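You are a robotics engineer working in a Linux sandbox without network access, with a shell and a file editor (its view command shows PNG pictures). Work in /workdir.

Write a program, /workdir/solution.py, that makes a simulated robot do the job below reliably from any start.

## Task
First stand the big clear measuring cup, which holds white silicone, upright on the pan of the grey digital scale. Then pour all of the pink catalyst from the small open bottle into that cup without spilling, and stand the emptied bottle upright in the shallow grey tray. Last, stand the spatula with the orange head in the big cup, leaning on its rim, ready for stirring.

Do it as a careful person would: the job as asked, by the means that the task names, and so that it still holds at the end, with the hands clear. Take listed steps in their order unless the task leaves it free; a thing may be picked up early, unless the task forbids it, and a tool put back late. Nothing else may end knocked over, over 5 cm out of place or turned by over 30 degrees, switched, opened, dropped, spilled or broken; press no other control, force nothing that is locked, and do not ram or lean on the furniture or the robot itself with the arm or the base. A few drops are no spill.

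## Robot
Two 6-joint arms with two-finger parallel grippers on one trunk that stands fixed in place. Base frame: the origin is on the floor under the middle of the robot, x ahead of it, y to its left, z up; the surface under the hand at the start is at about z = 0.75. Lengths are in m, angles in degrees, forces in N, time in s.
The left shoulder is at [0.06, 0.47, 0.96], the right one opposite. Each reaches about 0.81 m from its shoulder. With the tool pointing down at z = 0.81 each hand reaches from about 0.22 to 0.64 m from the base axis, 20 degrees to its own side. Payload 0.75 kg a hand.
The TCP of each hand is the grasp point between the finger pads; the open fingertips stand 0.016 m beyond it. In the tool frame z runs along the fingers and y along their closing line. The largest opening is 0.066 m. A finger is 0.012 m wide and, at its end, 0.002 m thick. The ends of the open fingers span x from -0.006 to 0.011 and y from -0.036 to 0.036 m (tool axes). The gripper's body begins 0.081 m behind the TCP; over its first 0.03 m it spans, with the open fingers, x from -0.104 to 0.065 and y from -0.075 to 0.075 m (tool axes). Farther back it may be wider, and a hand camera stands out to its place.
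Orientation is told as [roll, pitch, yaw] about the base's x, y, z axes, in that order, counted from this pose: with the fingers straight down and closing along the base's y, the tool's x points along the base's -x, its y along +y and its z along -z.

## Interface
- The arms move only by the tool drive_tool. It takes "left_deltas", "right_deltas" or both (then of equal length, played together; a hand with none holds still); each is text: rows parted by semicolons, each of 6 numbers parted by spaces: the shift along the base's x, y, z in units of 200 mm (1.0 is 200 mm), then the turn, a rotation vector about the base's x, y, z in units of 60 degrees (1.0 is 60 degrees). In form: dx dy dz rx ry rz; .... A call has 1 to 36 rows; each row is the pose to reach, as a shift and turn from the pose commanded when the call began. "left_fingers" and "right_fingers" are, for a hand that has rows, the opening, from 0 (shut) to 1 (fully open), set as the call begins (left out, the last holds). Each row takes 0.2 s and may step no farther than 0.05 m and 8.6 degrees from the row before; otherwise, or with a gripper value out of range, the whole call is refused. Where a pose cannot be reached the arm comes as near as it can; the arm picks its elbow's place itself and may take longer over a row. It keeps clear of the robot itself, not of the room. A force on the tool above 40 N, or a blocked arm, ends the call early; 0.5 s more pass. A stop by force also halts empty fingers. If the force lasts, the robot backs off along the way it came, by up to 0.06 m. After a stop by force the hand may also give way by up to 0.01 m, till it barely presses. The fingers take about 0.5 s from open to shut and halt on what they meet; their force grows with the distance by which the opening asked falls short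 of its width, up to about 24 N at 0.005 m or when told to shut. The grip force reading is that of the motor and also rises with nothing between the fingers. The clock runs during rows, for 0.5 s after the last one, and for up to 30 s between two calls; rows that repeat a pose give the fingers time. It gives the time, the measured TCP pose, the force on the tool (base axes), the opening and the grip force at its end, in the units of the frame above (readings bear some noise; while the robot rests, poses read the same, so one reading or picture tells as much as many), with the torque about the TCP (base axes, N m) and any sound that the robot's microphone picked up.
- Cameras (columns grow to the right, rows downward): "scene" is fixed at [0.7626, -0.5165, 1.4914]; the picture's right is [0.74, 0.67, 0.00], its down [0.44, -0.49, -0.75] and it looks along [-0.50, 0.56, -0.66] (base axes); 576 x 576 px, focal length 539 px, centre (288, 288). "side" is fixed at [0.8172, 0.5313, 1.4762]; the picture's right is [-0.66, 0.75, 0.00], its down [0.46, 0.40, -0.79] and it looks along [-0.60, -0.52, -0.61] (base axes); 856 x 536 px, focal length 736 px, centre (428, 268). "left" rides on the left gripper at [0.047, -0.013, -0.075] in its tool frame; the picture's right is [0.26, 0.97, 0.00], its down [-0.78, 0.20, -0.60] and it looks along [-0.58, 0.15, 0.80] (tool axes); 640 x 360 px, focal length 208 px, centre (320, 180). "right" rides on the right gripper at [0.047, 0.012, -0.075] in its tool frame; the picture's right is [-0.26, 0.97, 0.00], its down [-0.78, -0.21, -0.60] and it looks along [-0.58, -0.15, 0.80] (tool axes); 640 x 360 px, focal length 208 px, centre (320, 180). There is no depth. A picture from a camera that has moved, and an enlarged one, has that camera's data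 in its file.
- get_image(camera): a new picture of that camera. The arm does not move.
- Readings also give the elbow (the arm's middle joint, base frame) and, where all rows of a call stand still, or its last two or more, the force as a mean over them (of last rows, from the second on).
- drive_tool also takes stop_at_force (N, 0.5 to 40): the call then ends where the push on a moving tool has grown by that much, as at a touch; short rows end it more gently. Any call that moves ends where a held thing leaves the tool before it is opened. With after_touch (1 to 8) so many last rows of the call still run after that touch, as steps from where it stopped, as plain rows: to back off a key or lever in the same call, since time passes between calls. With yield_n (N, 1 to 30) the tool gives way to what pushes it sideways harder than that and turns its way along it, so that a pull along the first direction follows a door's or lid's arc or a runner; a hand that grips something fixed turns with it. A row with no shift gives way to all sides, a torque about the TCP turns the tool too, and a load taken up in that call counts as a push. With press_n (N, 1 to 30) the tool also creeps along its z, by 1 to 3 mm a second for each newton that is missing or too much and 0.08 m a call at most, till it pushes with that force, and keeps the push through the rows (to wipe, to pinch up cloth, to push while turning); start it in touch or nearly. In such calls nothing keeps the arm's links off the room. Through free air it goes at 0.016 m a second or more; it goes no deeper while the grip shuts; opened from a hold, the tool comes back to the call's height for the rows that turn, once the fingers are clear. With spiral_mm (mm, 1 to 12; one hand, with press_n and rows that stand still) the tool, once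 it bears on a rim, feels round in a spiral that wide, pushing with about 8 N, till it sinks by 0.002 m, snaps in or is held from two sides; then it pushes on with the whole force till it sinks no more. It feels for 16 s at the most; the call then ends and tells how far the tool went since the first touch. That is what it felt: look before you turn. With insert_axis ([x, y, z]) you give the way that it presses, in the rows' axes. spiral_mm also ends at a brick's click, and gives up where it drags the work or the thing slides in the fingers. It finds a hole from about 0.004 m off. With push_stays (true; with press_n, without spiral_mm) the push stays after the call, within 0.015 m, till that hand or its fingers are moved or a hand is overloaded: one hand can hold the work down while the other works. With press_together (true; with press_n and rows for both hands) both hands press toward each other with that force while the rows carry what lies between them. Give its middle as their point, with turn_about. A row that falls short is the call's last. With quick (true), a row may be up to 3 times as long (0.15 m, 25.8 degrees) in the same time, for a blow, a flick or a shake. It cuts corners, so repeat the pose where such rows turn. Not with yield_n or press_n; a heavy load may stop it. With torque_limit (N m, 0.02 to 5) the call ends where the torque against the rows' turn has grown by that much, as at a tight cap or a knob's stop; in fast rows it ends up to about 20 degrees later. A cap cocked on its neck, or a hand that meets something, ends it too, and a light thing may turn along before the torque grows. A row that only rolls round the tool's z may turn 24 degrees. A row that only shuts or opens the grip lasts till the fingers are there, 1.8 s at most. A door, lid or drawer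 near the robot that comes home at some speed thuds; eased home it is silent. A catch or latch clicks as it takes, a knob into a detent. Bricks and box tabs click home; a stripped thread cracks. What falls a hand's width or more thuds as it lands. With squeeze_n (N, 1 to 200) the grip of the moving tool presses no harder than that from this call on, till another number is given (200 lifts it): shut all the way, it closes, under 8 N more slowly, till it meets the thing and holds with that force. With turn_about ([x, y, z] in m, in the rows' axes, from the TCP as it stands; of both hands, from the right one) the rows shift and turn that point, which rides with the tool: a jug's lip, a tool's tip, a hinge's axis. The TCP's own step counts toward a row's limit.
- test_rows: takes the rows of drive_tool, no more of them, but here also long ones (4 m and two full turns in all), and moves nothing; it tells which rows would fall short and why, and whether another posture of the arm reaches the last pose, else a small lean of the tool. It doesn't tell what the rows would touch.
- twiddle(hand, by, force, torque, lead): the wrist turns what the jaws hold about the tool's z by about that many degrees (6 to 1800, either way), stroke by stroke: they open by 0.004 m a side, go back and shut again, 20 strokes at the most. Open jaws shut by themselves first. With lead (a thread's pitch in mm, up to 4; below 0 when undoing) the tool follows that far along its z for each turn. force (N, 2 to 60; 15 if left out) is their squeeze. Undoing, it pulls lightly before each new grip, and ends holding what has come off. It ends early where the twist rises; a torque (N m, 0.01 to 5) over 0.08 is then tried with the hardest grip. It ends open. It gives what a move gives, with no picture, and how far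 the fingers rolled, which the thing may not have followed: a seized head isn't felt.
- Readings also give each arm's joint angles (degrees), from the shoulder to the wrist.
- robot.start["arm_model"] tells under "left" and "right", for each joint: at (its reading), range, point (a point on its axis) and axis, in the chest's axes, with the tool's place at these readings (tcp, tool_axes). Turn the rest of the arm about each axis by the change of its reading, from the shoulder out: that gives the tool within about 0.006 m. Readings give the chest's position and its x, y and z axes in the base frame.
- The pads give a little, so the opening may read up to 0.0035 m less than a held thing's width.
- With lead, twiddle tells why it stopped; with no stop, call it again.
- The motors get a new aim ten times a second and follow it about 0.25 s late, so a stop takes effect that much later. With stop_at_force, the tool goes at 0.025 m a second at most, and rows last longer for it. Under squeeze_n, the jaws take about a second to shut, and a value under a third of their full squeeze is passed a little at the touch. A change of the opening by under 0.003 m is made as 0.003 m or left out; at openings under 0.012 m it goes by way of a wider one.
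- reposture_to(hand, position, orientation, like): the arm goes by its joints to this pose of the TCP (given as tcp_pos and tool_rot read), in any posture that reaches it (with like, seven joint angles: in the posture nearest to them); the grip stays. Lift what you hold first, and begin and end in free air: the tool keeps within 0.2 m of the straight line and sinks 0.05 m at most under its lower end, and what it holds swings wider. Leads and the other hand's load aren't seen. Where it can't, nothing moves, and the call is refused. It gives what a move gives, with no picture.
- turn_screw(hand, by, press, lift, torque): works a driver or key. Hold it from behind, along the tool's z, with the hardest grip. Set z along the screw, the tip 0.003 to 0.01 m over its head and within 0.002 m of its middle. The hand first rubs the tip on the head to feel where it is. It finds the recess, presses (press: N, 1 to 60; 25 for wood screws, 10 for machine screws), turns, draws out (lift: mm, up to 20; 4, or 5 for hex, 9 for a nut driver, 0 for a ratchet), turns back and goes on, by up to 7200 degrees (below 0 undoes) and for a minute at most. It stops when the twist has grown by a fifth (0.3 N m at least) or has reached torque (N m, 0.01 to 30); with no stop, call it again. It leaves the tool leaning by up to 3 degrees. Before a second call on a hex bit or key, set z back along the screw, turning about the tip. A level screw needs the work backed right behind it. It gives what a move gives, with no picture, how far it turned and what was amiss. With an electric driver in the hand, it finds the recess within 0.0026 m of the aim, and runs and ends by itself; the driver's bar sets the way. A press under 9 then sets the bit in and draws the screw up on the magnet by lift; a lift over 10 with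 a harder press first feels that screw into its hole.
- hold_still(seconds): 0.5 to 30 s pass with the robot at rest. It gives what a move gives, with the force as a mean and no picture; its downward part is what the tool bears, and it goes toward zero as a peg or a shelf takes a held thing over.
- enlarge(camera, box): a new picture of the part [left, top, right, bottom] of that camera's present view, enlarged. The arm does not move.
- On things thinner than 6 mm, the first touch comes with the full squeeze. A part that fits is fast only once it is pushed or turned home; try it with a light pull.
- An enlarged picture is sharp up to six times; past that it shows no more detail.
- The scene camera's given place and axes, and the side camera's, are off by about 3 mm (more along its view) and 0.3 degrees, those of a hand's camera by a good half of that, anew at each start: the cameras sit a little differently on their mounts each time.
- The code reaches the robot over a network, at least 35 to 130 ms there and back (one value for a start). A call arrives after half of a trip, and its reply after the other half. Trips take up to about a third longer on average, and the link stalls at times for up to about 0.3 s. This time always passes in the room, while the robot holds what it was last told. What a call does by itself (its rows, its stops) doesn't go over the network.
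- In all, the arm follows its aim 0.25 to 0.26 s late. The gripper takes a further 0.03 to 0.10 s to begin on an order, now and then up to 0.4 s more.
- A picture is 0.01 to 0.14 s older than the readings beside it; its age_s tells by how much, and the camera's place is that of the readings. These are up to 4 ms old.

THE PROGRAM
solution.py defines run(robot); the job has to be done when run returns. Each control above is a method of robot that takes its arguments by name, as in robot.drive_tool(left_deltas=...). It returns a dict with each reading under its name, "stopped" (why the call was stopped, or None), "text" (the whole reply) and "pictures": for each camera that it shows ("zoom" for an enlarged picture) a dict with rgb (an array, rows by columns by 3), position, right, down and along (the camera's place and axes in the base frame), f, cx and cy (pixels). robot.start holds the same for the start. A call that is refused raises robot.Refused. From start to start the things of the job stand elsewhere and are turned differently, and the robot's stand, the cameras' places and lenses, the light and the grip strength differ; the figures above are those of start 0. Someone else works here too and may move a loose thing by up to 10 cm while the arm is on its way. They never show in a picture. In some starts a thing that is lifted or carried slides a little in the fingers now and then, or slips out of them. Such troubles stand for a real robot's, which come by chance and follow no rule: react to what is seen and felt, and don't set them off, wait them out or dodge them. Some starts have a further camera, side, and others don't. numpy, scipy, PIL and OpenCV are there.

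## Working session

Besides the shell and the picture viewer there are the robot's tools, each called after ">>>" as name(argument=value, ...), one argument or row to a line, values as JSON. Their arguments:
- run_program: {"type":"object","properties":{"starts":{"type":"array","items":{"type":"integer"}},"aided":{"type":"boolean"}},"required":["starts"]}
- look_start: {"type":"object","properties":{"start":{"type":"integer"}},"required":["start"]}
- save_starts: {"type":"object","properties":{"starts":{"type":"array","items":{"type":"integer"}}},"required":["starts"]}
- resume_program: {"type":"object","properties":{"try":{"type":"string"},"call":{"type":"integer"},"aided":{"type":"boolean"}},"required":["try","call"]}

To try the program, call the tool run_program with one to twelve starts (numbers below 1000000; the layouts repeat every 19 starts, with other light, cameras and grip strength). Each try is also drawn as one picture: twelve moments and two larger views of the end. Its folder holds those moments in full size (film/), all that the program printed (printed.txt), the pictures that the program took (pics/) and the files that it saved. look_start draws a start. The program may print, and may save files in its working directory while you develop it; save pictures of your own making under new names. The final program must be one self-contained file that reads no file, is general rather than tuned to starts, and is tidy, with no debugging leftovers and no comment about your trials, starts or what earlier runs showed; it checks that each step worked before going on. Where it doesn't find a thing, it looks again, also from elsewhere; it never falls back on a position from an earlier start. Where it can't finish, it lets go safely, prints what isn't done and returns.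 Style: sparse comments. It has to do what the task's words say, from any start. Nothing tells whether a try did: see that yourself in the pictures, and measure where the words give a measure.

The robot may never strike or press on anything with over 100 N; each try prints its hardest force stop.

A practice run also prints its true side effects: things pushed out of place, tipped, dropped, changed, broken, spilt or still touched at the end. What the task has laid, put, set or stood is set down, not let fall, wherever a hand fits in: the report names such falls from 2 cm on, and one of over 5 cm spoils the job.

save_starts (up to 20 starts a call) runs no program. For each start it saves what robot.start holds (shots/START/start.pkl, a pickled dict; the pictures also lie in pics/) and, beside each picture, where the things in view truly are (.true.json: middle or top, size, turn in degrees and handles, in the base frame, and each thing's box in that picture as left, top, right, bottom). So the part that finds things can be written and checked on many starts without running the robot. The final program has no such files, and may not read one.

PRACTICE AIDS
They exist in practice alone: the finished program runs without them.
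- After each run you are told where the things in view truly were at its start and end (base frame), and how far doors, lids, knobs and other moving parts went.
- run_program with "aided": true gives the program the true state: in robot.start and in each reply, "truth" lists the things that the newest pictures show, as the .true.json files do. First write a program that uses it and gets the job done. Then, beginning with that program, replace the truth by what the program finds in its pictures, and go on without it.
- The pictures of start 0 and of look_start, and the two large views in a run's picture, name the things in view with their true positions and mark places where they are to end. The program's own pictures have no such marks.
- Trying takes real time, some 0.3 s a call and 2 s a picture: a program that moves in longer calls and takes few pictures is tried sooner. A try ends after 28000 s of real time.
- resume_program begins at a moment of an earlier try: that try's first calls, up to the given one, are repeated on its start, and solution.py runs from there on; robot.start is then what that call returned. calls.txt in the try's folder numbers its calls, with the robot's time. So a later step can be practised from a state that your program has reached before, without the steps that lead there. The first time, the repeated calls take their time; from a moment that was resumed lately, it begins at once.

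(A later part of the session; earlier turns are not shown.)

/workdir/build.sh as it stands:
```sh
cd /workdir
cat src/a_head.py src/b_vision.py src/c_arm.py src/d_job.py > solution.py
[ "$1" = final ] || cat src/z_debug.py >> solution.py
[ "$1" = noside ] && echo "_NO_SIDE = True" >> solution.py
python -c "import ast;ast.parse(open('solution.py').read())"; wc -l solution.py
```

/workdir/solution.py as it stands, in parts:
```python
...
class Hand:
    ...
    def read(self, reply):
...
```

```bash
cd /workdir; cat src/d_job.py; cat src/z_debug.py | head -90
```

```text
# ---------------------------------------------------------------- the job

CUP_GRIP, CUP_WALL = 0.087, 0.0435
BOTTLE_GRIP, BOTTLE_DEPTH, BOTTLE_PITCH, POUR_PITCH = 0.052, 0.008, 36, 5
SPATULA_GRIP = 0.165
HALF_OPEN, SHUT = 0.6, 0.001
OFF_PAN, CLEAR_OF_DECK = 0.035, 0.2
MISHAPS_BORNE, SAME_MISHAPS_BORNE = 10, 4


class Load:
    """A thing in the fingers: where it came from, and its pose in the tool's axes."""

    def __init__(self, arm, thing, pose, widths, opening):
        self.arm, self.thing, self.widths, self.opening = arm, thing, widths, opening
        self.source, (self.pitch, self.roll) = pose.p, arm.wanted[3:]
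        frame, place = arm.frame(arm.wanted), flat(arm.wanted) + arm.p[2] * Z
        self.first = self.grip = Pose(frame.T @ (pose.p - place), frame.T @ pose.R)

    def seize(self):
        self.arm.fingers(0)
        self.check()
        self.first = self.grip

    def shows(self):
        """Whether the fingers' opening and the hand's camera both show the thing; its pose is brought up to date."""
        seen = self.widths[0] < self.arm.width < self.widths[1] and self.arm.held(self.thing, self.grip)
        self.grip = seen or self.grip
        return bool(seen)

    def check(self, limit=np.inf):
        """Follows a slide between the pads; one beyond the limit calls for a new grip."""
        if not self.shows():
            raise Mishap(f"the {self.thing.name} does not sit in the grip as it should")
        if slide(self.first, self.grip) > limit:
            raise Mishap(f"the {self.thing.name} has slid in the fingers")

    def point(self, own):
        return self.grip.p + self.grip.R @ own

    def standing(self, place):
        """The stance in which the thing stands at this place as it stood before."""
        turned = Rotation.from_matrix(self.grip.R @ self.first.R.T).as_rotvec(degrees=True)[1]
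        pitch = self.pitch + np.clip(-turned * np.cos(np.radians(self.roll)), -8, 20)
        return self.arm.bringing(self.grip.p, place, pitch, self.roll)


class Job:
    def __init__(self, robot):
        self.robot = robot
        self.left, self.right = Arm(robot, "left"), Arm(robot, "right")
        self.room = RoomCameras(robot)
        self.scale = self.cup = self.tray = self.load = None
        self.cup_look, self.bottle_look, self.spatula_put_in = CUP, BOTTLE, False
        self.to_do = [self.stand_cup_on_scale, self.pour_catalyst_into_cup,
                      self.stand_bottle_in_tray, self.stand_spatula_in_cup]

    # ------------------------------------------------------------ finding

    def floor(self, thing, x, y):
        if self.scale is None or thing is SCALE:
            return TABLE + 0 * x
        return TABLE + PAN_HEIGHT * (np.maximum(abs(x - self.scale.p[0]), abs(y - self.scale.p[1])) < PAN_HALF)

    def locate(self, thing, arm):
        pose = self.room.find(thing, self.floor)
        if pose is None:
            arm.park()
            pose = (self.room.find(thing, self.floor) or self.room.comb(thing, self.floor)
                    or arm.look_around(thing, self.floor))
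        if pose is None:
            raise Mishap(f"the {thing.name} is not to be found")
        return pose

    def visit(self, arm, thing, stance_for):
        """Goes to look at the thing with the hand's camera."""
        pose = self.locate(thing, arm)
        arm.travel(stance_for(pose))
        pose = arm.sight(thing, pose, learn=True)
        if pose is None:
            raise Mishap(f"the {thing.name} is not where it was")
        return pose

    @staticmethod
    def home_in(arm, thing, pose, stance_for):
        for _ in range(3):
            arm.settle(stance_for(pose), within=0.005)
            guess, pose = pose, arm.sight(thing, pose)
            if pose is None:
                raise Mishap(f"the {thing.name} is not where it was")
            if apart(pose.p, guess.p) < 0.008:
                break
        return pose

    def follow_up(self, thing, pose):
        """The same pose, or the thing's new one if it has been moved to somewhere near."""
        nearby = pose.p[:2, None] + [-0.11, 0.11]
        now = None if self.room.still_see(thing, pose) else self.room.find(thing, self.floor, nearby)
        return now if now and apart(now.p, pose.p) > 0.015 else pose

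    def cup_has_moved(self):
        before, self.cup = self.cup, self.follow_up(self.cup_look, self.cup)
        if apart(self.cup.p, self.scale.p) > OFF_PAN:
            self.to_do.insert(0, self.stand_cup_on_scale)
            raise Mishap("the cup is off the pan")
        return self.cup is not before

    def tray_has_moved(self):
        before, self.tray = self.tray, self.follow_up(TRAY, self.tray)
        return self.tray is not before

    # ------------------------------------------------------------ holding

    def pick_up(self, arm, thing, pose, widths, opening, under_deck=0.0):
        """Shuts the fingers if the thing is still between them, and lifts it a little to try the grip."""
        now = arm.sight(thing, pose)
        if now is None or apart(now.p, pose.p) > 0.012:
            raise Mishap(f"the {thing.name} is not between the fingers")
        self.load = Load(arm, thing, pose, widths, opening)
        self.load.seize()
        if under_deck > 0:
            self.load.source = pose.p + under_deck * X
            arm.settle(self.load.standing(self.load.source + 0.005 * Z), 0.4, 0.008)
        arm.rise(arm.p[2] + 0.028, 0.4)
        self.load.check(0.012)

    def set_down(self, place):
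        if abs(self.load.arm.touch_down(self.load.standing(place))) > 0.015:
            raise Mishap(f"the {self.load.thing.name} does not rest where it should")
        self.release()

    def release(self, opening=None):
        self.load.arm.fingers(opening or self.load.opening)
        self.load = None

    def put_back(self):
        """Sets down what the hand still holds; where its seat is in doubt, the hand feels its way from higher up."""
        load, arm = self.load, self.load.arm
        home = load.standing(load.source)
        if arm.width > SHUT and np.linalg.norm(arm.p - home[:3]) > 0.008:
            if apart(arm.p, home) > 0.04:
                if load.thing is SPATULA and arm.wanted[3] < 45:
                    arm.rise(1.12, 0.5)
                elif load.thing is BARE_BOTTLE:
                    arm.go(np.r_[arm.wanted[:4], home[4]] + 0.04 * UP)
                arm.withdraw()
                arm.go(arm.overhead(home), 0.6)
            if arm.p[2] > home[2] + 0.08:
                arm.settle(home + 0.07 * UP, 0.6)
            margin = 0.014 if load.shows() else 0.07
            arm.touch_down(load.standing(load.source), margin)
        self.release()

    def clear_hands(self):
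        for _ in range(3):
            try:
                if self.load:
                    self.put_back()
                self.left.park()
                self.right.park()
                return
            except Mishap:
                continue

    # ------------------------------------------------------------ the cup

    def stand_cup_on_scale(self):
        arm, thing = self.left, self.cup_look

        def pinch(foot, side, above):
            """One finger inside the cup and one outside; side 0 is the near wall."""
            place = foot - turn(Z, side) @ arm.outward(foot) * CUP_WALL + (CUP_GRIP + above) * Z
            roll = wrap(90 - side + arm.heading(place) - arm.heading(foot))
            return stance(place, 90 - 4 * np.cos(np.radians(side)), roll)

        def side_for(cup):
            return 0 if apart(cup.p, arm.shoulder) > 0.25 and cup.p[0] > 0.27 else 180

        def pan():
            return flat(self.scale.p) + (TABLE + PAN_HEIGHT) * Z

        arm.fingers(HALF_OPEN)
        self.cup = None
        self.scale = self.scale or self.visit(arm, SCALE, lambda scale: pinch(scale.p, 30, 0.125))
        cup = self.visit(arm, thing, lambda cup: pinch(cup.p, side_for(cup), 0.09))
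        side = 0 if arm.wanted[4] > 0 else 180
        cup = self.home_in(arm, thing, cup, lambda cup: pinch(cup.p, side, 0.07))
        arm.settle(pinch(cup.p, side, 0), 0.5)
        self.pick_up(arm, thing, cup, (SHUT, 0.012), HALF_OPEN)
        arm.rise(self.load.standing(pan())[2] + 0.04, 0.4)
        self.load.check(0.02)
        self.scale = self.follow_up(SCALE, self.scale)
        arm.settle(self.load.standing(pan() + 0.04 * Z), 0.5)
        self.load.check()
        if arm.sight(COVERED_SCALE, self.scale) is None:
            self.scale = None
            raise Mishap("the pan is not under the cup")
        self.set_down(pan())
        arm.settle(arm.wanted + 0.085 * UP, 0.5, 0.015)
        cup = arm.sight(thing, Pose(pan(), np.eye(3)))
        arm.park()
        self.scale = self.follow_up(SCALE, self.scale)
        if apart((cup or self.locate(thing, arm)).p, pan()) > 0.025:
            raise Mishap("the cup does not stand well on the pan")

    # ------------------------------------------------------------ the bottle

    def face_cup(self):
        """Looks at the cup from where the right hand will work over it."""
        arm = self.right
        self.cup = self.cup or self.visit(
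            arm, self.cup_look, lambda cup: stance(cup.p - 0.05 * arm.outward(cup.p) + 0.22 * Z, POUR_PITCH, -160))

    def face_tray(self):
        arm = self.right
        self.tray = self.tray or self.visit(
            arm, TRAY, lambda tray: stance(tray.p - 0.04 * arm.outward(tray.p) + 0.2 * Z, 25, -160))

    def take_bottle(self):
        arm, thing = self.right, self.bottle_look

        def behind(bottle, distance):
            radius = max(apart(bottle.p, arm.shoulder) + BOTTLE_DEPTH - distance, 0.29)
            place = arm.at(radius, arm.heading(bottle.p), bottle.p[2] + BOTTLE_GRIP + 0.3 * distance)
            return stance(place, BOTTLE_PITCH, 0)

        arm.fingers(1)
        bottle = self.visit(arm, thing, lambda bottle: behind(bottle, 0.11))
        bottle = self.home_in(arm, thing, bottle, lambda bottle: behind(bottle, 0.06))
        arm.settle(behind(bottle, 0), 0.4)
        self.pick_up(arm, BARE_BOTTLE, bottle, (0.03, 0.05), 1)
        clear = arm.wanted[:3] - 0.02 * arm.outward(arm.p) - 0.015 * arm.leftward(arm.p)
        arm.settle(stance(flat(clear) + 1.0 * Z, BOTTLE_PITCH, 0), 0.5, 0.015)
        self.load.check(0.02)

    def pour_catalyst_into_cup(self):
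        arm = self.right

        def tipped(roll, above):
            """Rolled on its side, the hand is pitched more steeply to keep its rail off the cup's rim."""
            spout, pitch = self.load.point((BOTTLE_HEIGHT + 0.016) * Z), np.interp(-roll, [110, 170], [16, POUR_PITCH])
            s = arm.bringing(spout, self.cup.p - 0.01 * arm.outward(self.cup.p), pitch, roll)
            s[2] = self.cup.p[2] + CUP_HEIGHT + above
            return s

        arm.fingers(1)
        self.face_tray()
        self.face_cup()
        self.take_bottle()
        self.cup_has_moved()
        for _ in range(3):
            arm.settle(tipped(0, 0.11), 0.5, 0.01)
            self.load.check(0.02)
            arm.go(tipped(-25, 0.095), 0.5)
            arm.settle(tipped(-50, 0.075), 0.5)
            if not self.cup_has_moved():
                break
            arm.rise(arm.wanted[2] + 0.05, 0.5)
        self.load.check()
        for roll in range(-65, -171, -15):
            arm.correct(0.7)
            arm.go(tipped(roll, 0.075), 0.35)
            if roll < -100:
                self.cup_look, self.bottle_look = MIXTURE, BARE_BOTTLE
        self.let_drain()
        arm.settle(tipped(-170, 0.11), 0.5, 0.015)
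        for roll in (-130, -90, -50, 0):
            arm.correct(0.7)
            arm.go(tipped(roll, 0.11))

    def let_drain(self):
        """Waits until no catalyst shows in the shoulder of the upturned bottle."""
        shoulder = np.array([[self.load.point(p) for p in np.r_[ring(0.004, 0.084), ring(0.008, 0.078)]]])
        for _ in range(4):
            self.robot.hold_still(seconds=5)
            if self.right.own_view().share_of(PINK, shoulder)[0] < 0.4:
                return
        raise Mishap("catalyst still shows in the bottle")

    def spot_in_tray(self):
        """Near the tray's middle, but within the arm's reach and out of the hand's way to the cup."""
        shifts = np.array(patch(np.linspace(-0.04, 0.04, 17), np.linspace(-0.012, 0.012, 5), 0))
        spots = flat(self.tray.p) + shifts @ self.tray.R.T + (TABLE + TRAY_FLOOR) * Z
        costs = [np.linalg.norm(shift) + 6 * max(0.295 - spot[0], 0) + 3 * max(0.19 - apart(spot, self.scale.p), 0)
                 for shift, spot in zip(shifts, spots)]
        return spots[np.argmin(costs)]

    def stand_bottle_in_tray(self):
        arm = self.right
        if self.load is None:
            self.take_bottle()
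        self.load.check()
        arm.go(self.load.standing(self.spot_in_tray() + 0.19 * Z), 0.6)
        self.tray_has_moved()
        for _ in range(3):
            self.load.check()
            arm.settle(self.load.standing(self.spot_in_tray() + 0.055 * Z), 0.6)
            if not self.tray_has_moved():
                break
        self.load.check()
        spot = self.spot_in_tray()
        self.set_down(spot)
        start, back = arm.wanted, np.r_[-arm.outward(arm.p), 0, 0]
        arm.go(start + 0.06 * UP + 0.035 * back, 0.4)
        arm.settle(start + 0.07 * UP + 0.1 * back, 0.6, 0.015)
        bottle = arm.sight(BARE_BOTTLE, Pose(spot, np.eye(3)))
        arm.park()
        self.tray_has_moved()
        room = np.array([TRAY_LENGTH, TRAY_WIDTH]) / 2 - BOTTLE_RADIUS
        bottle = bottle or self.locate(BARE_BOTTLE, arm)
        if np.any(abs((bottle.p - self.tray.p) @ self.tray.R)[:2] > room):
            raise Mishap("the bottle does not stand in the tray")

    # ------------------------------------------------------------ the spatula

    def take_spatula(self):
        arm = self.right

        def over(spatula, above):
            place = flat(spatula.p + spatula.R[:, 0] * (SPATULA_LENGTH / 2 - SPATULA_GRIP))
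            roll = wrap(arm.heading(place) - bearing(spatula.R[:, 0]))
            return stance(place + (spatula.p[2] + FINGERTIP + above) * Z, 90, roll)

        arm.fingers(HALF_OPEN)
        spatula = self.visit(arm, SPATULA, lambda spatula: over(spatula, 0.13))
        spatula = self.home_in(arm, SPATULA, spatula, lambda spatula: over(spatula, 0.055))
        arm.settle(over(spatula, 0.04))
        arm.touch_down(over(spatula, 0), margin=0.012, relief=0.003)
        nearest = spatula.p[0] - abs(spatula.R[0, 0]) * SPATULA_LENGTH / 2
        self.pick_up(arm, SPATULA, spatula, (0.005, 0.019), HALF_OPEN, under_deck=CLEAR_OF_DECK - nearest)

    def put_spatula_in(self):
        arm = self.right

        def tip_at(height, pitch, across=0.0):
            """The head hangs down; the handle leans away from the hand and toward one finger."""
            lean = unit(1.8 * arm.outward(self.cup.p) + side * arm.leftward(self.cup.p))
            tip = self.load.point([SPATULA_LENGTH / 2, 0, 0.004])
            pivoted = np.clip(np.degrees(np.arcsin(self.load.grip.R[2, 0])), -10, 10)
            return arm.bringing(tip, self.cup.p + height * Z - across * lean, pitch + pivoted, side * 168)

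        self.face_cup()
        self.take_spatula()
        side = 1 if arm.wanted[4] > 0 else -1
        arm.withdraw()
        arm.go(stance(arm.at(0.42, arm.heading(arm.p), 1.06), 90, side * 168))
        self.cup_has_moved()
        arm.go(stance(arm.at(0.45, arm.heading(self.cup.p), 1.13), 15, side * 168), 0.7)
        for _ in range(3):
            self.load.check()
            arm.settle(tip_at(CUP_HEIGHT + 0.035, 5), 0.5)
            if not self.cup_has_moved():
                break
        self.load.check()
        arm.settle(tip_at(CUP_HEIGHT + 0.025, 5), 0.5)
        arm.settle(tip_at(0.07, 14, 0.005), 0.4)
        arm.settle(tip_at(0.025, 19, 0.017), 0.4)
        if arm.touch_down(tip_at(0.003, 20, 0.019)) > 0.04:
            raise Mishap("the spatula has not reached the bottom of the cup")
        self.release(1)
        self.spatula_put_in = True
        self.robot.hold_still(seconds=2)
        arm.go(arm.wanted + np.r_[arm.R @ [0.08, 0, -0.03], 0, 0], 0.4)
        arm.settle(stance(self.cup.p - 0.13 * arm.outward(self.cup.p) + 0.3 * Z, *arm.wanted[3:]), 0.6, 0.02)
        arm.park()

    def stand_spatula_in_cup(self):
        if not self.spatula_put_in:
            self.put_spatula_in()
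        self.cup = self.follow_up(self.cup_look, self.cup)
        if not self.spatula_leans_in_cup():
            self.spatula_put_in = False
            raise Mishap("the spatula does not stand in the cup")
        if apart(self.cup.p, self.scale.p) > OFF_PAN:
            print("Not done: the cup has not stayed on the pan")

    def spatula_leans_in_cup(self):
        """Looks for the handle along every line that rises from the cup's bottom over its rim."""
        rims = np.vstack([ring(CUP_RIM - inset, CUP_HEIGHT, np.arange(0, 360, 4)) for inset in (0.002, 0.008)])
        tips = np.vstack([ring(radius, 0.003, np.arange(0, 360, 20)) for radius in (0.015, 0.03)])
        ways = rims[:, None] - tips
        ways /= np.linalg.norm(ways, axis=2, keepdims=True)
        lines = (tips[:, None] + ways[:, :, None] * np.linspace(0.13, 0.21, 12)[:, None]).reshape(-1, 12, 3)
        for name in self.room.views:
            view = self.room.close_up(name, self.cup.p + 0.1 * Z, 0.14)
            cup, score = view.fit_on_table(self.cup_look, self.cup)
            if view.share_of(TEAL, lines + (cup if score > self.cup_look.enough else self.cup).p).max() > 0.6:
                return True
        return False


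def run(robot):
    job, mishaps = Job(robot), []
    job.clear_hands()
    while job.to_do and len(mishaps) < MISHAPS_BORNE:
        step = job.to_do[0]
        try:
            step()
            job.to_do.remove(step)
        except Mishap as mishap:
            mishaps.append(str(mishap))
            job.clear_hands()
            if job.load or mishaps[-SAME_MISHAPS_BORNE:] == [str(mishap)] * SAME_MISHAPS_BORNE:
                break
    if job.to_do:
        print("Not done:", ", ".join(step.__name__.replace("_", " ") for step in job.to_do), f"({mishaps[-1]})")


# ================================================================ DEBUG HARNESS
import traceback, pickle, time
np.set_printoptions(suppress=True, linewidth=250, precision=3)
_S = dict(n=0, truth={}, t=0, log=[], fits=[], last=None, lines=[], track=[])
_NAMES = {'big measuring cup': 'cup', 'catalyst bottle': 'bottle', 'drying tray': 'tray', 'mixing spatula': 'spatula', 'digital scale': 'scale'}
def _say(*a):
    _S['lines'].append('%6.1f ' % _S['t'] + ' '.join(str(x) for x in a))
class _Robot:
    def __init__(s, r):
        s._r = r; s.start = r.start; s.Refused = r.Refused; s._note(r.start)
        if globals().get('_NO_SIDE'):
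            s.start = dict(r.start, pictures={k: v for k, v in r.start['pictures'].items() if k != 'side'})
    def _note(s, r):
        _S['t'] = r.get('t', _S['t'])
        for t in r.get('truth', []):
            if t['name'] in _NAMES:
                k = _NAMES[t['name']]; o = _S['truth'].get(k)
                if o is None or np.abs(np.subtract(o['centre'], t['centre'])).max() > .0015 or abs(o['tilt'] - t['tilt']) > 1:
                    _say('      TRUE', k, t['centre'], 'yaw', t['yaw'], 'tilt', t['tilt']); _S['truth'][k] = t
    def __getattr__(s, name):
        def call(**kw):
            r = getattr(s._r, name)(**kw); s._note(r); _S['calls'] = _S.get('calls', 0) + 1
            if name in ('get_image', 'enlarge'):
                _S['n'] += 1; _S['last'] = kw['camera'] + ('+' if name == 'enlarge' else '')
            extra = {k: v for k, v in r.items() if not any(x in k for x in ('allow', 'stops so', 'left_', 'right_', 'chest', 'truth', 'pictures', 'text', 'stopped', 'age')) and k != 't'}
            if r.get('stopped') or (extra and name not in ('get_image', 'enlarge')): _say('  !!', name, r.get('stopped'), extra)
            _S['reply'] = r; _S['track'].append((_S['t'], name, dict(_S['truth']), [(a.p, a.R, a.width) for a in _S.get('arms', [])]))
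            return r
        return call
def _wrap(cls, name, after):
    f = getattr(cls, name)
    def g(self, *a, **k):
        r = f(self, *a, **k); after(self, r, *a, **k); return r
    g.__name__ = name; setattr(cls, name, g)
def _view(self, r, picture): self.n, self.cam = _S['n'], _S['last']
_wrap(View, '__init__', _view)
def _fit(self, r, thing, guess, *a, **k):
    _S['fits'].append((self.n, self.cam, thing.name, tuple(guess), tuple(r[0]), float(r[1]), a, k, dict(_S['truth']), self.eye, self.axes))
    if self.cam not in ('scene', 'side'):
        _say('    fit', self.n, self.cam, thing.name, '%.2f' % r[1], 'seen %.2f' % self.share_seen(thing, r[0]), r[0].p, 'up', np.degrees(r[0].R[:2, 2]).round(1), 'yaw %.0f' % bearing(r[0].R[:, 0]))
_wrap(View, 'fit', _fit)
def _go(self, r, s, *a, **k):
    rr = _S['reply']
    _say('        go', self.side[0], s, 'err', ((self.p - s[:3]) * 1000).round(1), 'off', (self.offset * [1000, 1000, 1000, 1, 1]).round(0), 'F', rr[self.side + '_contact_force'], 'w', self.width, 'q', np.round(self.joints).astype(int), '#%d' % _S['calls'])
_wrap(Arm, 'go', _go)
_wrap(Arm, 'swing', _go)
def _joints(self, c, f=Arm.send_by_joints):
    t, c0, p0 = _S['t'], self.command, self.p
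    f(self, c)
    if np.abs(c - c0)[:3].max() < .05 and np.abs(c - c0)[3:].max() < 12:
        _say('          cross', self.side[0], 'dt %.1f' % (_S['t'] - t), 'dc', ((c - c0) * [1000, 1000, 1000, 1, 1]).round(0), 'dp', ((self.p - p0) * 1000).round(0), 'w', self.width, 'q', np.round(self.joints).astype(int))
Arm.send_by_joints = _joints
_wrap(Arm, 'fingers', lambda s, r, o: _say('  fingers', s.side, o, s.width))
_wrap(Arm, 'touch_down', lambda s, r, *a, **k: _say('  touch', s.side, round(r * 1000, 1)))
_wrap(Hand, 'sight', lambda s, r, t, *a, **k: _say('  sight', t.name, r and r.p))
_wrap(Hand, 'learn', lambda s, r, *a: _say('  learn', s.side, np.degrees(s.errors[:6]).round(1), (s.errors[6:] * 1000).round(1)))
_wrap(Hand, 'held', lambda s, r, t, g: _say('  held blind') if r is None else slide(g, r) < .004 or _say('  held', t.name, r and ((r.p - g.p) * 1000).round(1), 'turn', r and Rotation.from_matrix(r.R @ g.R.T).as_rotvec(degrees=True).round(1)))
_wrap(RoomCameras, 'find', lambda s, r, t, *a, **k: _say('  find', t.name, r and r.p))
_wrap(RoomCameras, 'comb', lambda s, r, t, *a, **k: _say('  comb', t.name, r and r.p))
_wrap(RoomCameras, 'still_see', lambda s, r, t, *a, **k: _say('  still', t.name, r))
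_wrap(View, 'share_of', lambda s, r, *a: _say('  share', s.n, s.cam, r.max().round(2)))
_wrap(Job, '__init__', lambda s, r, *a: _S.update(arms=[s.left, s.right]))
for _n in ('stand_cup_on_scale', 'pour_catalyst_into_cup', 'stand_bottle_in_tray', 'stand_spatula_in_cup'): _wrap(Job, _n, lambda s, r, _n=_n: _say('DONE', _n))
_init = Mishap.__init__
def _mishap(self, *a): _init(self, *a); _say('MISHAP', *a)
Mishap.__init__ = _mishap
_run = run
def run(robot):
    t0 = time.time()
    try:
        _run(_Robot(robot))
    except Exception:
        _say('CRASH', traceback.format_exc())
    open('trace.txt', 'w').write('\n'.join(_S['lines']) + '\n')
    pickle.dump(_S['track'], open('track.pkl', 'wb'))
    pickle.dump(_S['fits'], open('fits.pkl', 'wb'))
    print('t', _S['t'], 'real %.0f' % (time.time() - t0), 'pics', _S['n'], 'done', sum('DONE' in l for l in _S['lines']), [l.strip()[:60].replace('MISHAP the ', '') for l in _S['lines'] if 'MISHAP' in l or 'CRASH' in l or 'STUCK' in l][:5])
```

```bash
cd /workdir; cat tr.sh; for r in 046_start129 047_start129; do echo == $r; cat runs/$r/printed.txt; grep -E "MISHAP|DONE|held|!!|fingers|touch" runs/$r/trace.txt | cut -c1-170 | head -40; done
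```

```text
# tr.sh run [from] [to] : condensed trace (-a as 4th arg: with moves)
f=/workdir/runs/$1/trace.txt
python - "$f" "${2:-0}" "${3:-9999}" "$4" <<'P'
import sys,re
L=open(sys.argv[1]).read().split('\n'); out=[]; pend={}
for l in L:
    try: t=float(l.split()[0])
    except: 
        if l.strip() and 'File' in l and 'solution' in l: out.append(l.strip())
        elif re.match(r'\S+(Error|Mishap)',l): out.append(l[:200])
        continue
    if not float(sys.argv[2])<=t<=float(sys.argv[3]): continue
    l=re.sub(r' +',' ',l).strip().replace('[ ','[').replace(' ]',']')
    if sys.argv[4]!='-a':
        if ' go ' in l or '+ ' in l: continue
        if 'TRUE' in l: pend[l.split()[2]]=l; continue
        out+=pend.values(); pend={}
    else: l=re.sub(r' F \[.*?\]','',l)
    out.append(l[:170])
print('\n'.join(out+list(pend.values())))
P
== 046_start129
t 411.2 real 295 pics 24 done 1 []
 308.9   fingers right 0.6 0.04
 333.9   touch right 4.4
 335.9   fingers right 0 0.0134
 335.9   held spatula [-6.5 -1.9  1.2] turn [0.4 1.2 1.7]
 341.1   held spatula [-5.   0.5 -1.7] turn [-0.5 -1.6 -0.1]
 397.1   touch right -11.5
 399.8   fingers right 1 0.0659
 411.2 DONE stand_spatula_in_cup
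== 047_start129
t 489.6 real 275 pics 26 done 1 ['342.5 spatula does not sit in the grip as it shou']
 342.5   held blind
 342.5 MISHAP the spatula does not sit in the grip as it should
 378.5   touch right -8.8
 380.9   fingers right 0.6 0.039
 398.2   fingers right 0.6 0.0394
 422.5   touch right 1.6
 424.4   fingers right 0 0.0134
 424.4   held spatula [-8.7  0.4  1.9] turn [-0.5  2.  -0.3]
 474.1   touch right 0.8
 476.8   fingers right 1 0.0659
 489.6 DONE stand_spatula_in_cup
```

```bash
cd /workdir; sh build.sh final; awk 'length>120{print FILENAME": "FNR": "length}' solution.py; python -m pyflakes solution.py 2>&1 | head; python - <<'E'
import ast,re,collections
s=open('solution.py').read()
t=ast.parse(s)
names=set()
for n in ast.walk(t):
    if isinstance(n,(ast.FunctionDef,ast.ClassDef)): names.add(n.name)
    if isinstance(n,ast.Name) and isinstance(n.ctx,ast.Store) and n.id.isupper(): names.add(n.id)
    if isinstance(n,ast.Attribute) and isinstance(n.ctx,ast.Store): names.add(n.attr)
for n in sorted(names):
    if len(re.findall(r'\b'+n+r'\b',s))<2: print('once',n)
E
grep -n "#" solution.py; grep -nE "open\(|pickle|truth|import " solution.py; md5sum solution.py; cat seq.sh; cat endviews.py
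```

```text
1113 solution.py
python3.13: No module named pyflakes
once run
54:# ---------------------------------------------------------------- shapes
208:# ---------------------------------------------------------------- pictures
424:# ---------------------------------------------------------------- arms
446:        # Errors of the six joints, of the arm's place in the room and of the camera's place on the hand.
628:            # Rows can stall where the wrist passes through straight.
708:# ---------------------------------------------------------------- the job
765:    # ------------------------------------------------------------ finding
819:    # ------------------------------------------------------------ holding
872:    # ------------------------------------------------------------ the cup
913:    # ------------------------------------------------------------ the bottle
1021:    # ------------------------------------------------------------ the spatula
2:from collections import namedtuple
3:from copy import copy
4:from functools import partial
5:from itertools import groupby
7:import cv2
8:import numpy as np
9:from scipy import ndimage
10:from scipy.spatial.transform import Rotation
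718ff27d6c766de5bc79761fc1f5b002  solution.py
for d in "$@"; do echo "== $d"; awk '{printf "%s", ($4=="drive_tool"?"d":$4=="get_image"?"G":$4=="reposture_to"?"R":$4=="enlarge"?"E":"H"); if ($4=="get_image" && last=="get_image") printf "(%d)", $2; last=$4}' runs/$d/calls.txt; echo; done
import sys,glob,os
from PIL import Image, ImageDraw
ds=sorted(sum([glob.glob('runs/%s*'%a) for a in sys.argv[1:]],[]))
W=Image.new('RGB',(1600,400*((len(ds)+3)//4)))
for k,d in enumerate(ds):
    f=sorted(glob.glob(d+'/pics/*zoom*.png'))[-1]
    i=Image.open(f).convert('RGB').resize((400,400)); ImageDraw.Draw(i).text((4,4),d[5:],fill=(255,0,0))
    W.paste(i,(400*(k%4),400*(k//4)))
W.save('my/z.png')
```

```bash
cd /workdir; rm -rf src_048; cp -r src src_048; cp solution.py src_048/solution_final.py
```

```text
(no output)
```

>>> run_program(
  starts=[130,131,132,133,134,135,136,137],
)

```text
start 130: the program ran to its end; ended at 372 s after 269 calls; force stops 0; side effects: none; picture: runs/048_start130/film.png
truly, at the start (base frame, m): big measuring cup middle [0.306, 0.301, 0.811], turned 13.0 degrees; scale pan top [0.442, 0.1, 0.775], turned -88.0 degrees; catalyst bottle middle [0.574, -0.036, 0.804], turned 147.0 degrees; drying tray middle [0.32, -0.095, 0.761], turned 157.0 degrees; mixing spatula middle [0.332, -0.315, 0.754], turned -75.0 degrees; scale power key middle [0.351, 0.147, 0.772], slid to -0.0 (shut 0.0, open 0.002); scale tare key middle [0.351, 0.053, 0.772], slid to -0.0 (shut 0.0, open 0.002); digital scale middle [0.42, 0.1, 0.762], turned -90.0 degrees
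truly, at the end (base frame, m): big measuring cup middle [0.443, 0.093, 0.836], turned 15.0 degrees; scale pan top [0.442, 0.1, 0.775], turned -88.0 degrees; catalyst bottle middle [0.323, -0.091, 0.808], turned 163.0 degrees; drying tray middle [0.32, -0.095, 0.761], turned 157.0 degrees; mixing spatula middle [0.443, 0.119, 0.874], turned -90.0 degrees; hot glue stick middle [0.33, -0.575, 0.755], turned -15.0 degrees; hot glue stick middle [0.32, -0.605, 0.755], turned -2.0 degrees; used stick with cured rubber on it middle [0.45, -0.6, 0.751], turned -78.0 degrees; scale power key middle [0.351, 0.147, 0.772], slid to -0.0 (shut 0.0, open 0.002); silicone can cap middle [0.66, -0.236, 0.92], turned -82.0 degrees; small measuring cup middle [0.63, -0.425, 0.788], turned -70.0 degrees
truly, parts that move: scale power key slides from 0 (shut) to 2 (open) mm: -0 at the start, -0 to -0 on the way, -0 at the end; scale tare key slides from 0 (shut) to 2 (open) mm: -0 at the start, -0 to -0 on the way, -0 at the end

start 131: the program ran to its end; ended at 340 s after 246 calls; force stops 0; side effects: none; picture: runs/048_start131/film.png
truly, at the start (base frame, m): big measuring cup middle [0.315, 0.381, 0.811], turned 43.0 degrees; scale pan top [0.392, 0.1, 0.775], turned -88.0 degrees; catalyst bottle middle [0.491, -0.134, 0.804], turned -101.0 degrees; drying tray middle [0.305, -0.052, 0.761], turned 6.0 degrees; mixing spatula middle [0.436, -0.248, 0.754], turned 23.0 degrees; scale power key middle [0.301, 0.147, 0.772], slid to -0.0 (shut 0.0, open 0.002); scale tare key middle [0.301, 0.053, 0.772], slid to -0.0 (shut 0.0, open 0.002); digital scale middle [0.37, 0.1, 0.762], turned -90.0 degrees; silicone can cap middle [0.61, -0.236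, 0.92], turned -82.0 degrees
truly, at the end (base frame, m): big measuring cup middle [0.392, 0.094, 0.836], turned 16.0 degrees; scale pan top [0.392, 0.1, 0.775], turned -88.0 degrees; catalyst bottle middle [0.302, -0.063, 0.808], turned -80.0 degrees; drying tray middle [0.306, -0.05, 0.761], turned 6.0 degrees; mixing spatula middle [0.392, 0.12, 0.874], turned -91.0 degrees; hot glue stick middle [0.28, -0.575, 0.755], turned -15.0 degrees; hot glue stick middle [0.27, -0.605, 0.755], turned -2.0 degrees; used stick with cured rubber on it middle [0.4, -0.6, 0.751], turned -78.0 degrees; silicone can cap middle [0.61, -0.236, 0.92], turned -82.0 degrees; small measuring cup middle [0.58, -0.425, 0.788], turned -70.0 degrees; scale power key middle [0.301, 0.147, 0.772], slid to -0.0 (shut 0.0, open 0.002); can of silicone middle [0.615, -0.268, 0.843], turned -82.0 degrees; glue gun trigger middle [0.31, -0.747, 0.766], turned to -0.0 degrees (shut 0.0, open 20.0)
truly, parts that move: scale power key slides from 0 (shut) to 2 (open) mm: -0 at the start, -0 to -0 on the way, -0 at the end; scale tare key slides from 0 (shut) to 2 (open) mm: -0 at the start, -0 to -0 on the way, -0 at the end; glue gun trigger turns from 0 (shut) to 20 (open) degrees: -0 at the start, -0 to -0 on the way, -0 at the end

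start 132: the program ran to its end; ended at 340 s after 245 calls; force stops 0; side effects: none; picture: runs/048_start132/film.png
truly, at the start (base frame, m): big measuring cup middle [0.433, 0.278, 0.811], turned 108.0 degrees; scale pan top [0.442, 0.1, 0.775], turned -88.0 degrees; catalyst bottle middle [0.562, -0.004, 0.804], turned -70.0 degrees; drying tray middle [0.32, -0.103, 0.761], turned -162.0 degrees; mixing spatula middle [0.362, -0.289, 0.754], turned 179.0 degrees; scale power key middle [0.351, 0.147, 0.772], slid to -0.0 (shut 0.0, open 0.002); scale tare key middle [0.351, 0.053, 0.772], slid to -0.0 (shut 0.0, open 0.002); digital scale middle [0.42, 0.1, 0.762], turned -90.0 degrees
truly, at the end (base frame, m): big measuring cup middle [0.445, 0.094, 0.836], turned 99.0 degrees; scale pan top [0.442, 0.1, 0.775], turned -88.0 degrees; catalyst bottle middle [0.32, -0.098, 0.808], turned -57.0 degrees; drying tray middle [0.321, -0.101, 0.761], turned -162.0 degrees; mixing spatula middle [0.469, 0.102, 0.875], turned -156.0 degrees; hot glue stick middle [0.33, -0.575, 0.755], turned -15.0 degrees; hot glue stick middle [0.32, -0.605, 0.755], turned -2.0 degrees; used stick with cured rubber on it middle [0.45, -0.6, 0.751], turned -78.0 degrees; scale power key middle [0.351, 0.147, 0.772], slid to -0.0 (shut 0.0, open 0.002); silicone can cap middle [0.66, -0.236, 0.92], turned -82.0 degrees; small measuring cup middle [0.63, -0.425, 0.788], turned -70.0 degrees; glue gun trigger middle [0.36, -0.747, 0.766], turned to -0.0 degrees (shut 0.0, open 20.0)
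truly, parts that move: scale power key slides from 0 (shut) to 2 (open) mm: -0 at the start, -0 to -0 on the way, -0 at the end; scale tare key slides from 0 (shut) to 2 (open) mm: -0 at the start, -0 to -0 on the way, -0 at the end; glue gun trigger turns from 0 (shut) to 20 (open) degrees: -0 at the start, -0 to -0 on the way, -0 at the end

start 133: the program ran to its end; ended at 323 s after 237 calls; force stops 0; side effects: none; picture: runs/048_start133/film.png
truly, at the start (base frame, m): big measuring cup middle [0.358, 0.287, 0.811], turned -55.0 degrees; scale pan top [0.392, 0.1, 0.775], turned -88.0 degrees; catalyst bottle middle [0.46, -0.197, 0.804], turned -126.0 degrees; drying tray middle [0.29, -0.08, 0.761], turned -90.0 degrees; mixing spatula middle [0.366, -0.273, 0.754], turned 175.0 degrees; scale power key middle [0.301, 0.147, 0.772], slid to -0.0 (shut 0.0, open 0.002); scale tare key middle [0.301, 0.053, 0.772], slid to -0.0 (shut 0.0, open 0.002); digital scale middle [0.37, 0.1, 0.762], turned -90.0 degrees; silicone can cap middle [0.61, -0.236, 0.92], turned -82.0 degrees
truly, at the end (base frame, m): big measuring cup middle [0.395, 0.094, 0.836], turned -62.0 degrees; scale pan top [0.392, 0.1, 0.775], turned -88.0 degrees; catalyst bottle middle [0.298, -0.078, 0.808], turned -98.0 degrees; drying tray middle [0.291, -0.078, 0.761], turned -90.0 degrees; mixing spatula middle [0.415, 0.112, 0.874], turned -136.0 degrees; hot glue stick middle [0.28, -0.575, 0.755], turned -15.0 degrees; hot glue stick middle [0.27, -0.605, 0.755], turned -2.0 degrees; used stick with cured rubber on it middle [0.4, -0.6, 0.751], turned -78.0 degrees; silicone can cap middle [0.61, -0.236, 0.92], turned -82.0 degrees; small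 measuring cup middle [0.58, -0.425, 0.788], turned -70.0 degrees; scale power key middle [0.301, 0.147, 0.772], slid to -0.0 (shut 0.0, open 0.002); can of silicone middle [0.615, -0.268, 0.843], turned -82.0 degrees; glue gun trigger middle [0.31, -0.747, 0.766], turned to -0.0 degrees (shut 0.0, open 20.0)
truly, parts that move: scale power key slides from 0 (shut) to 2 (open) mm: -0 at the start, -0 to -0 on the way, -0 at the end; scale tare key slides from 0 (shut) to 2 (open) mm: -0 at the start, -0 to -0 on the way, -0 at the end; glue gun trigger turns from 0 (shut) to 20 (open) degrees: -0 at the start, -0 to -0 on the way, -0 at the end

start 134: the program ran to its end; ended at 344 s after 246 calls; force stops 0; side effects: none; picture: runs/048_start134/film.png
truly, at the start (base frame, m): big measuring cup middle [0.449, 0.359, 0.811], turned 70.0 degrees; scale pan top [0.392, 0.1, 0.775], turned -88.0 degrees; catalyst bottle middle [0.414, -0.042, 0.804], turned 171.0 degrees; drying tray middle [0.29, -0.08, 0.761], turned -90.0 degrees; mixing spatula middle [0.314, -0.274, 0.754], turned -136.0 degrees; scale power key middle [0.301, 0.147, 0.772], slid to -0.0 (shut 0.0, open 0.002); digital scale middle [0.37, 0.1, 0.762], turned -90.0 degrees; scale tare key middle [0.301, 0.053, 0.772], slid to -0.0 (shut 0.0, open 0.002); hot glue stick middle [0.28, -0.575, 0.755], turned -15.0 degrees; hot glue stick middle [0.27, -0.605, 0.755], turned -2.0 degrees; used stick with cured rubber on it middle [0.4, -0.6, 0.751], turned -78.0 degrees
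truly, at the end (base frame, m): big measuring cup middle [0.391, 0.089, 0.836], turned 45.0 degrees; scale pan top [0.392, 0.1, 0.775], turned -88.0 degrees; catalyst bottle middle [0.298, -0.077, 0.808], turned 180.0 degrees; drying tray middle [0.291, -0.078, 0.761], turned -90.0 degrees; mixing spatula middle [0.391, 0.115, 0.874], turned -89.0 degrees; hot glue stick middle [0.28, -0.575, 0.755], turned -15.0 degrees; hot glue stick middle [0.27, -0.605, 0.755], turned -2.0 degrees; used stick with cured rubber on it middle [0.4, -0.6, 0.751], turned -78.0 degrees; silicone can cap middle [0.61, -0.236, 0.92], turned -82.0 degrees; small measuring cup middle [0.58, -0.425, 0.788], turned -70.0 degrees; scale power key middle [0.301, 0.147, 0.772], slid to -0.0 (shut 0.0, open 0.002); can of silicone middle [0.615, -0.268, 0.843], turned -82.0 degrees; glue gun trigger middle [0.31, -0.747, 0.766], turned to -0.0 degrees (shut 0.0, open 20.0)
truly, parts that move: scale power key slides from 0 (shut) to 2 (open) mm: -0 at the start, -0 to -0 on the way, -0 at the end; scale tare key slides from 0 (shut) to 2 (open) mm: -0 at the start, -0 to -0 on the way, -0 at the end; glue gun trigger turns from 0 (shut) to 20 (open) degrees: -0 at the start, -0 to -0 on the way, -0 at the end

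start 135: the program ran to its end; ended at 331 s after 234 calls; force stops 0; side effects: none; picture: runs/048_start135/film.png
truly, at the start (base frame, m): big measuring cup middle [0.363, 0.437, 0.811], turned 78.0 degrees; scale pan top [0.392, 0.15, 0.775], turned -88.0 degrees; catalyst bottle middle [0.539, -0.015, 0.804], turned -154.0 degrees; drying tray middle [0.326, -0.003, 0.761], turned 1.0 degrees; mixing spatula middle [0.414, -0.24, 0.754], turned -9.0 degrees; scale power key middle [0.301, 0.197, 0.772], slid to -0.0 (shut 0.0, open 0.002); digital scale middle [0.37, 0.15, 0.762], turned -90.0 degrees; scale tare key middle [0.301, 0.103, 0.772], slid to -0.0 (shut 0.0, open 0.002); hot glue stick middle [0.28, -0.525, 0.755], turned -15.0 degrees; hot glue stick middle [0.27, -0.555, 0.755], turned -2.0 degrees; used stick with cured rubber on it middle [0.4, -0.55, 0.751], turned -78.0 degrees
truly, at the end (base frame, m): big measuring cup middle [0.399, 0.147, 0.836], turned 40.0 degrees; scale pan top [0.392, 0.15, 0.775], turned -88.0 degrees; catalyst bottle middle [0.309, -0.014, 0.808], turned -135.0 degrees; drying tray middle [0.326, -0.002, 0.761], turned 1.0 degrees; mixing spatula middle [0.398, 0.172, 0.874], turned -88.0 degrees; hot glue stick middle [0.28, -0.525, 0.755], turned -15.0 degrees; hot glue stick middle [0.27, -0.555, 0.755], turned -2.0 degrees; used stick with cured rubber on it middle [0.4, -0.55, 0.751], turned -78.0 degrees; scale power key middle [0.301, 0.197, 0.772], slid to -0.0 (shut 0.0, open 0.002); small measuring cup middle [0.58, -0.375, 0.788], turned -70.0 degrees; glue gun trigger middle [0.31, -0.697, 0.766], turned to -0.0 degrees (shut 0.0, open 20.0); silicone can cap middle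 [0.61, -0.186, 0.92], turned -82.0 degrees; cordless glue gun middle [0.303, -0.705, 0.766], turned -70.0 degrees; digital scale middle [0.37, 0.15, 0.762], turned -90.0 degrees; scale tare key middle [0.301, 0.103, 0.772], slid to -0.0 (shut 0.0, open 0.002); can of silicone middle [0.615, -0.218, 0.843], turned -82.0 degrees
truly, parts that move: scale power key slides from 0 (shut) to 2 (open) mm: -0 at the start, -0 to -0 on the way, -0 at the end; scale tare key slides from 0 (shut) to 2 (open) mm: -0 at the start, -0 to -0 on the way, -0 at the end; glue gun trigger turns from 0 (shut) to 20 (open) degrees: -0 at the start, -0 to -0 on the way, -0 at the end

start 136: the program ran to its end; ended at 470 s after 332 calls; force stops 0; side effects: none; picture: runs/048_start136/film.png
truly, at the start (base frame, m): big measuring cup middle [0.283, 0.321, 0.811], turned -17.0 degrees; scale pan top [0.342, 0.05, 0.775], turned -88.0 degrees; catalyst bottle middle [0.47, -0.04, 0.804], turned -135.0 degrees; drying tray middle [0.298, -0.126, 0.761], turned -1.0 degrees; mixing spatula middle [0.361, -0.346, 0.754], turned 65.0 degrees; scale tare key middle [0.251, 0.003, 0.772], slid to -0.0 (shut 0.0, open 0.002); scale power key middle [0.251, 0.097, 0.772], slid to -0.0 (shut 0.0, open 0.002); digital scale middle [0.32, 0.05, 0.762], turned -90.0 degrees; silicone can cap middle [0.56, -0.286, 0.92], turned -82.0 degrees
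truly, at the end (base frame, m): big measuring cup middle [0.345, 0.043, 0.836], turned -28.0 degrees; scale pan top [0.342, 0.05, 0.775], turned -88.0 degrees; catalyst bottle middle [0.296, -0.145, 0.808], turned -125.0 degrees; drying tray middle [0.3, -0.122, 0.761], turned -1.0 degrees; mixing spatula middle [0.367, 0.057, 0.874], turned -150.0 degrees; silicone can cap middle [0.56, -0.286, 0.92], turned -82.0 degrees; can of silicone middle [0.565, -0.318, 0.843], turned -82.0 degrees; small measuring cup middle [0.53, -0.475, 0.788], turned -70.0 degrees; hot glue stick middle [0.23, -0.625, 0.755], turned -15.0 degrees; used stick with cured rubber on it middle [0.35, -0.65, 0.751], turned -78.0 degrees; hot glue stick middle [0.22, -0.655, 0.755], turned -2.0 degrees; microfibre cloth middle [0.515, 0.568, 0.761], its own corners [[0.439, 0.651, 0.753], [0.436, 0.641, 0.759], [0.423, 0.636, 0.762], [0.445, 0.652, 0.77]], 27% lying open; wooden mixing stick middle [0.634, -0.485, 0.827], turned -164.0 degrees; wooden mixing stick middle [0.651, -0.449, 0.827], turned 102.0 degrees; notebook middle [0.265, 0.735, 0.756], turned 7.0 degrees
truly, parts that move: scale tare key slides from 0 (shut) to 2 (open) mm: -0 at the start, -0 to -0 on the way, -0 at the end; scale power key slides from 0 (shut) to 2 (open) mm: -0 at the start, -0 to -0 on the way, -0 at the end; glue gun trigger turns from 0 (shut) to 20 (open) degrees: -0 at the start, -0 to -0 on the way, -0 at the end

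start 137: the program ran to its end; ended at 337 s after 239 calls; force stops 0; side effects: none; picture: runs/048_start137/film.png
truly, at the start (base frame, m): big measuring cup middle [0.468, 0.412, 0.811], turned 40.0 degrees; scale pan top [0.442, 0.15, 0.775], turned -88.0 degrees; catalyst bottle middle [0.502, -0.075, 0.804], turned -4.0 degrees; drying tray middle [0.325, -0.022, 0.761], turned 15.0 degrees; mixing spatula middle [0.499, -0.264, 0.754], turned -162.0 degrees; scale power key middle [0.351, 0.197, 0.772], slid to -0.0 (shut 0.0, open 0.002); scale tare key middle [0.351, 0.103, 0.772], slid to -0.0 (shut 0.0, open 0.002); digital scale middle [0.42, 0.15, 0.762], turned -90.0 degrees; silicone can cap middle [0.66, -0.186, 0.92], turned -82.0 degrees
truly, at the end (base frame, m): big measuring cup middle [0.438, 0.148, 0.836], turned 14.0 degrees; scale pan top [0.442, 0.15, 0.775], turned -88.0 degrees; catalyst bottle middle [0.328, -0.018, 0.808], turned 14.0 degrees; drying tray middle [0.326, -0.02, 0.761], turned 15.0 degrees; mixing spatula middle [0.461, 0.161, 0.874], turned -150.0 degrees; hot glue stick middle [0.33, -0.525, 0.755], turned -15.0 degrees; hot glue stick middle [0.32, -0.555, 0.755], turned -2.0 degrees; used stick with cured rubber on it middle [0.45, -0.55, 0.751], turned -78.0 degrees; scale power key middle [0.351, 0.197, 0.772], slid to -0.0 (shut 0.0, open 0.002); glue gun trigger middle [0.36, -0.697, 0.766], turned to -0.0 degrees (shut 0.0, open 20.0); cordless glue gun middle [0.353, -0.705, 0.766], turned -70.0 degrees; digital scale middle [0.42, 0.15, 0.762], turned -90.0 degrees; small measuring cup middle [0.63, -0.375, 0.788], turned -70.0 degrees
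truly, parts that move: scale power key slides from 0 (shut) to 2 (open) mm: -0 at the start, -0 to -0 on the way, -0 at the end; scale tare key slides from 0 (shut) to 2 (open) mm: -0 at the start, -0 to -0 on the way, -0 at the end; glue gun trigger turns from 0 (shut) to 20 (open) degrees: -0 at the start, -0 to -0 on the way, -0 at the end
```

```bash
cd /workdir; for d in runs/048_*; do echo "$d: [$(cat $d/printed.txt)]"; done; sh seq.sh $(ls runs | grep ^048); python endviews.py 048
```

```text
runs/048_start130: []
runs/048_start131: []
runs/048_start132: []
runs/048_start133: []
runs/048_start134: []
runs/048_start135: []
runs/048_start136: []
runs/048_start137: []
== 048_start130
RdRdGG(6)EERdGG(18)G(18)EEdRdGddGdGdGdGdGG(37)ddddddddddddRdGG(56)EERdGdGddGdGdGdGEdddGG(84)dddddddddddddddddGdREEdGG(111)EERdRdGG(128)G(128)EEdRdRdGdGG(140)EEdRdRddGddddGddRdGdGddGdGEdRddGddddEGddddddddHGddddddGdRdEGdRdddEGddddddddddddddGddRdREdGG(284)EERdGddGddddddddddGdGdGddddEdRdGddEGddddddddddddddddddHdRddRdREE
== 048_start131
RdRdGG(6)EERdGG(17)G(17)EEdRdGdGdddGdGdGdGEddddGG(46)ddddddddddddddddGdREEGG(70)EEdGG(75)EERdRdGG(91)G(91)EEdRdRdGdGG(102)EEdRdRddGddGddddGdGdGdRdGEdRdGdddddEGddddddddHGddddddGdRdEGdRdddEGdddddddddddddddGddRdREdGG(243)EERdGdGddddddddddddGdGddGddddEEdRdGddddEGddddddddddddddddddddddHddREE
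== 048_start132
RRdGG(5)EERdGG(16)G(16)EEdRddGdGdGdGddGdGEddGG(43)ddddddddddddddddGdREEGG(68)EEdGG(73)EERdRdGG(89)G(89)EEdRdRddGdGG(102)EEdRdRddGddGdRddGdGddGdGEdRddGdddEGddddddddHGddddddGdRdEGdRdddEGdddddddddddddddGddRdREdGG(244)EERdGddGdddddddddddGdGddGdddEdRdGddddEGdddddddddddddddddddddddHdRddRdREE
== 048_start133
RRdGG(5)EERdGG(15)G(16)EEdRdGddGdGdGdGdGEddGG(40)ddddddddddddddddGdREEGG(63)EEdGG(67)EERdRdGG(82)G(82)EEdRdRdGdGG(93)EEdRdRdGddGdGdGddGdRdGEdRdGdddEGddddddddHGddddddGdRdEGdRdddEGdddddddddddddddGddRdREdGG(230)EERdGddGdddddddddddGdGddGdddEdRdGddddEGdddddRddddddddddddddddddHddREE
== 048_start134
RRdGG(4)EERdGG(15)G(15)EEdRddGdGddddGdGdGdGEddGG(45)dddddddddddddddGdREEGG(69)EEdGG(74)EERdRdGG(91)G(92)EEdRdRdGdGG(104)EEdRdRddGddGdGdGddGdRdGEdRddGdddEGddddddddHGddddddGdRdEGdRdddEGddddddddddddddGddRdREdGG(244)EERdGddddGdddddddddddddGdGdGddddEdRdGddddEGddddddddddddddddddddddddHdRddREE
== 048_start135
RRdGG(4)EERdGG(14)G(14)EEdRdGdGddGdGdGdGEddGG(42)ddddddddddddddddGdREEdGG(67)EERdRdGG(83)G(83)EEdRdRddGdGG(95)EEdRdRddGddGdGdGddGdRdGEddRdGdddEGddddddddHGddddRdddRdGdRdEGdRdddEGdddddddddddddGddRdREdGG(237)EERdGddGddddddddddGdGddGdddEdRdGddddEGdddddddddddddddddHdRddRdREE
== 048_start136
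RdRdGG(7)EERdGG(16)G(16)EEdRdGdGddGdGdGdGEddddGG(45)ddddddddddddddddddGdREEGG(71)EEdGG(76)EERdRddGG(94)G(95)EEdRdRdGdGG(106)EEdRdRddGddGdGdGddGdRdGEdRddGdddEGddddddddHGddddddGdRdEGdRdddEGdddddddddddddGddRdREEdGG(244)EERdGdGdddddddddddGdGdGdddddRdGG(281)EERdGdGdddddddddddGdGdGdddEddGdRddEGdddRdddddddGddddddddddddddddddRdGG(388)EERdGdGddddddddddGdGdGdddEddGdRddEGddddddddddddHdRddREE
== 048_start137
RdRdGG(6)EERdGG(16)G(16)EEdRddGdGdGdGddGdGEdddGG(45)ddddddddddddddddGdREEGG(69)EEdGG(74)EERdRdGG(90)G(91)EEdRdRdGdGG(103)EEdRdRddGddGdGdGddGdRdGEEddGddEGddddddRRRdddHGddddRdddGdEGdRddddEGdddddddddddddddGddRdREdGG(248)EERdGddddGddddddddddddddGdGddGdddEddGdRdddEGddRddddddddddHddREE
```

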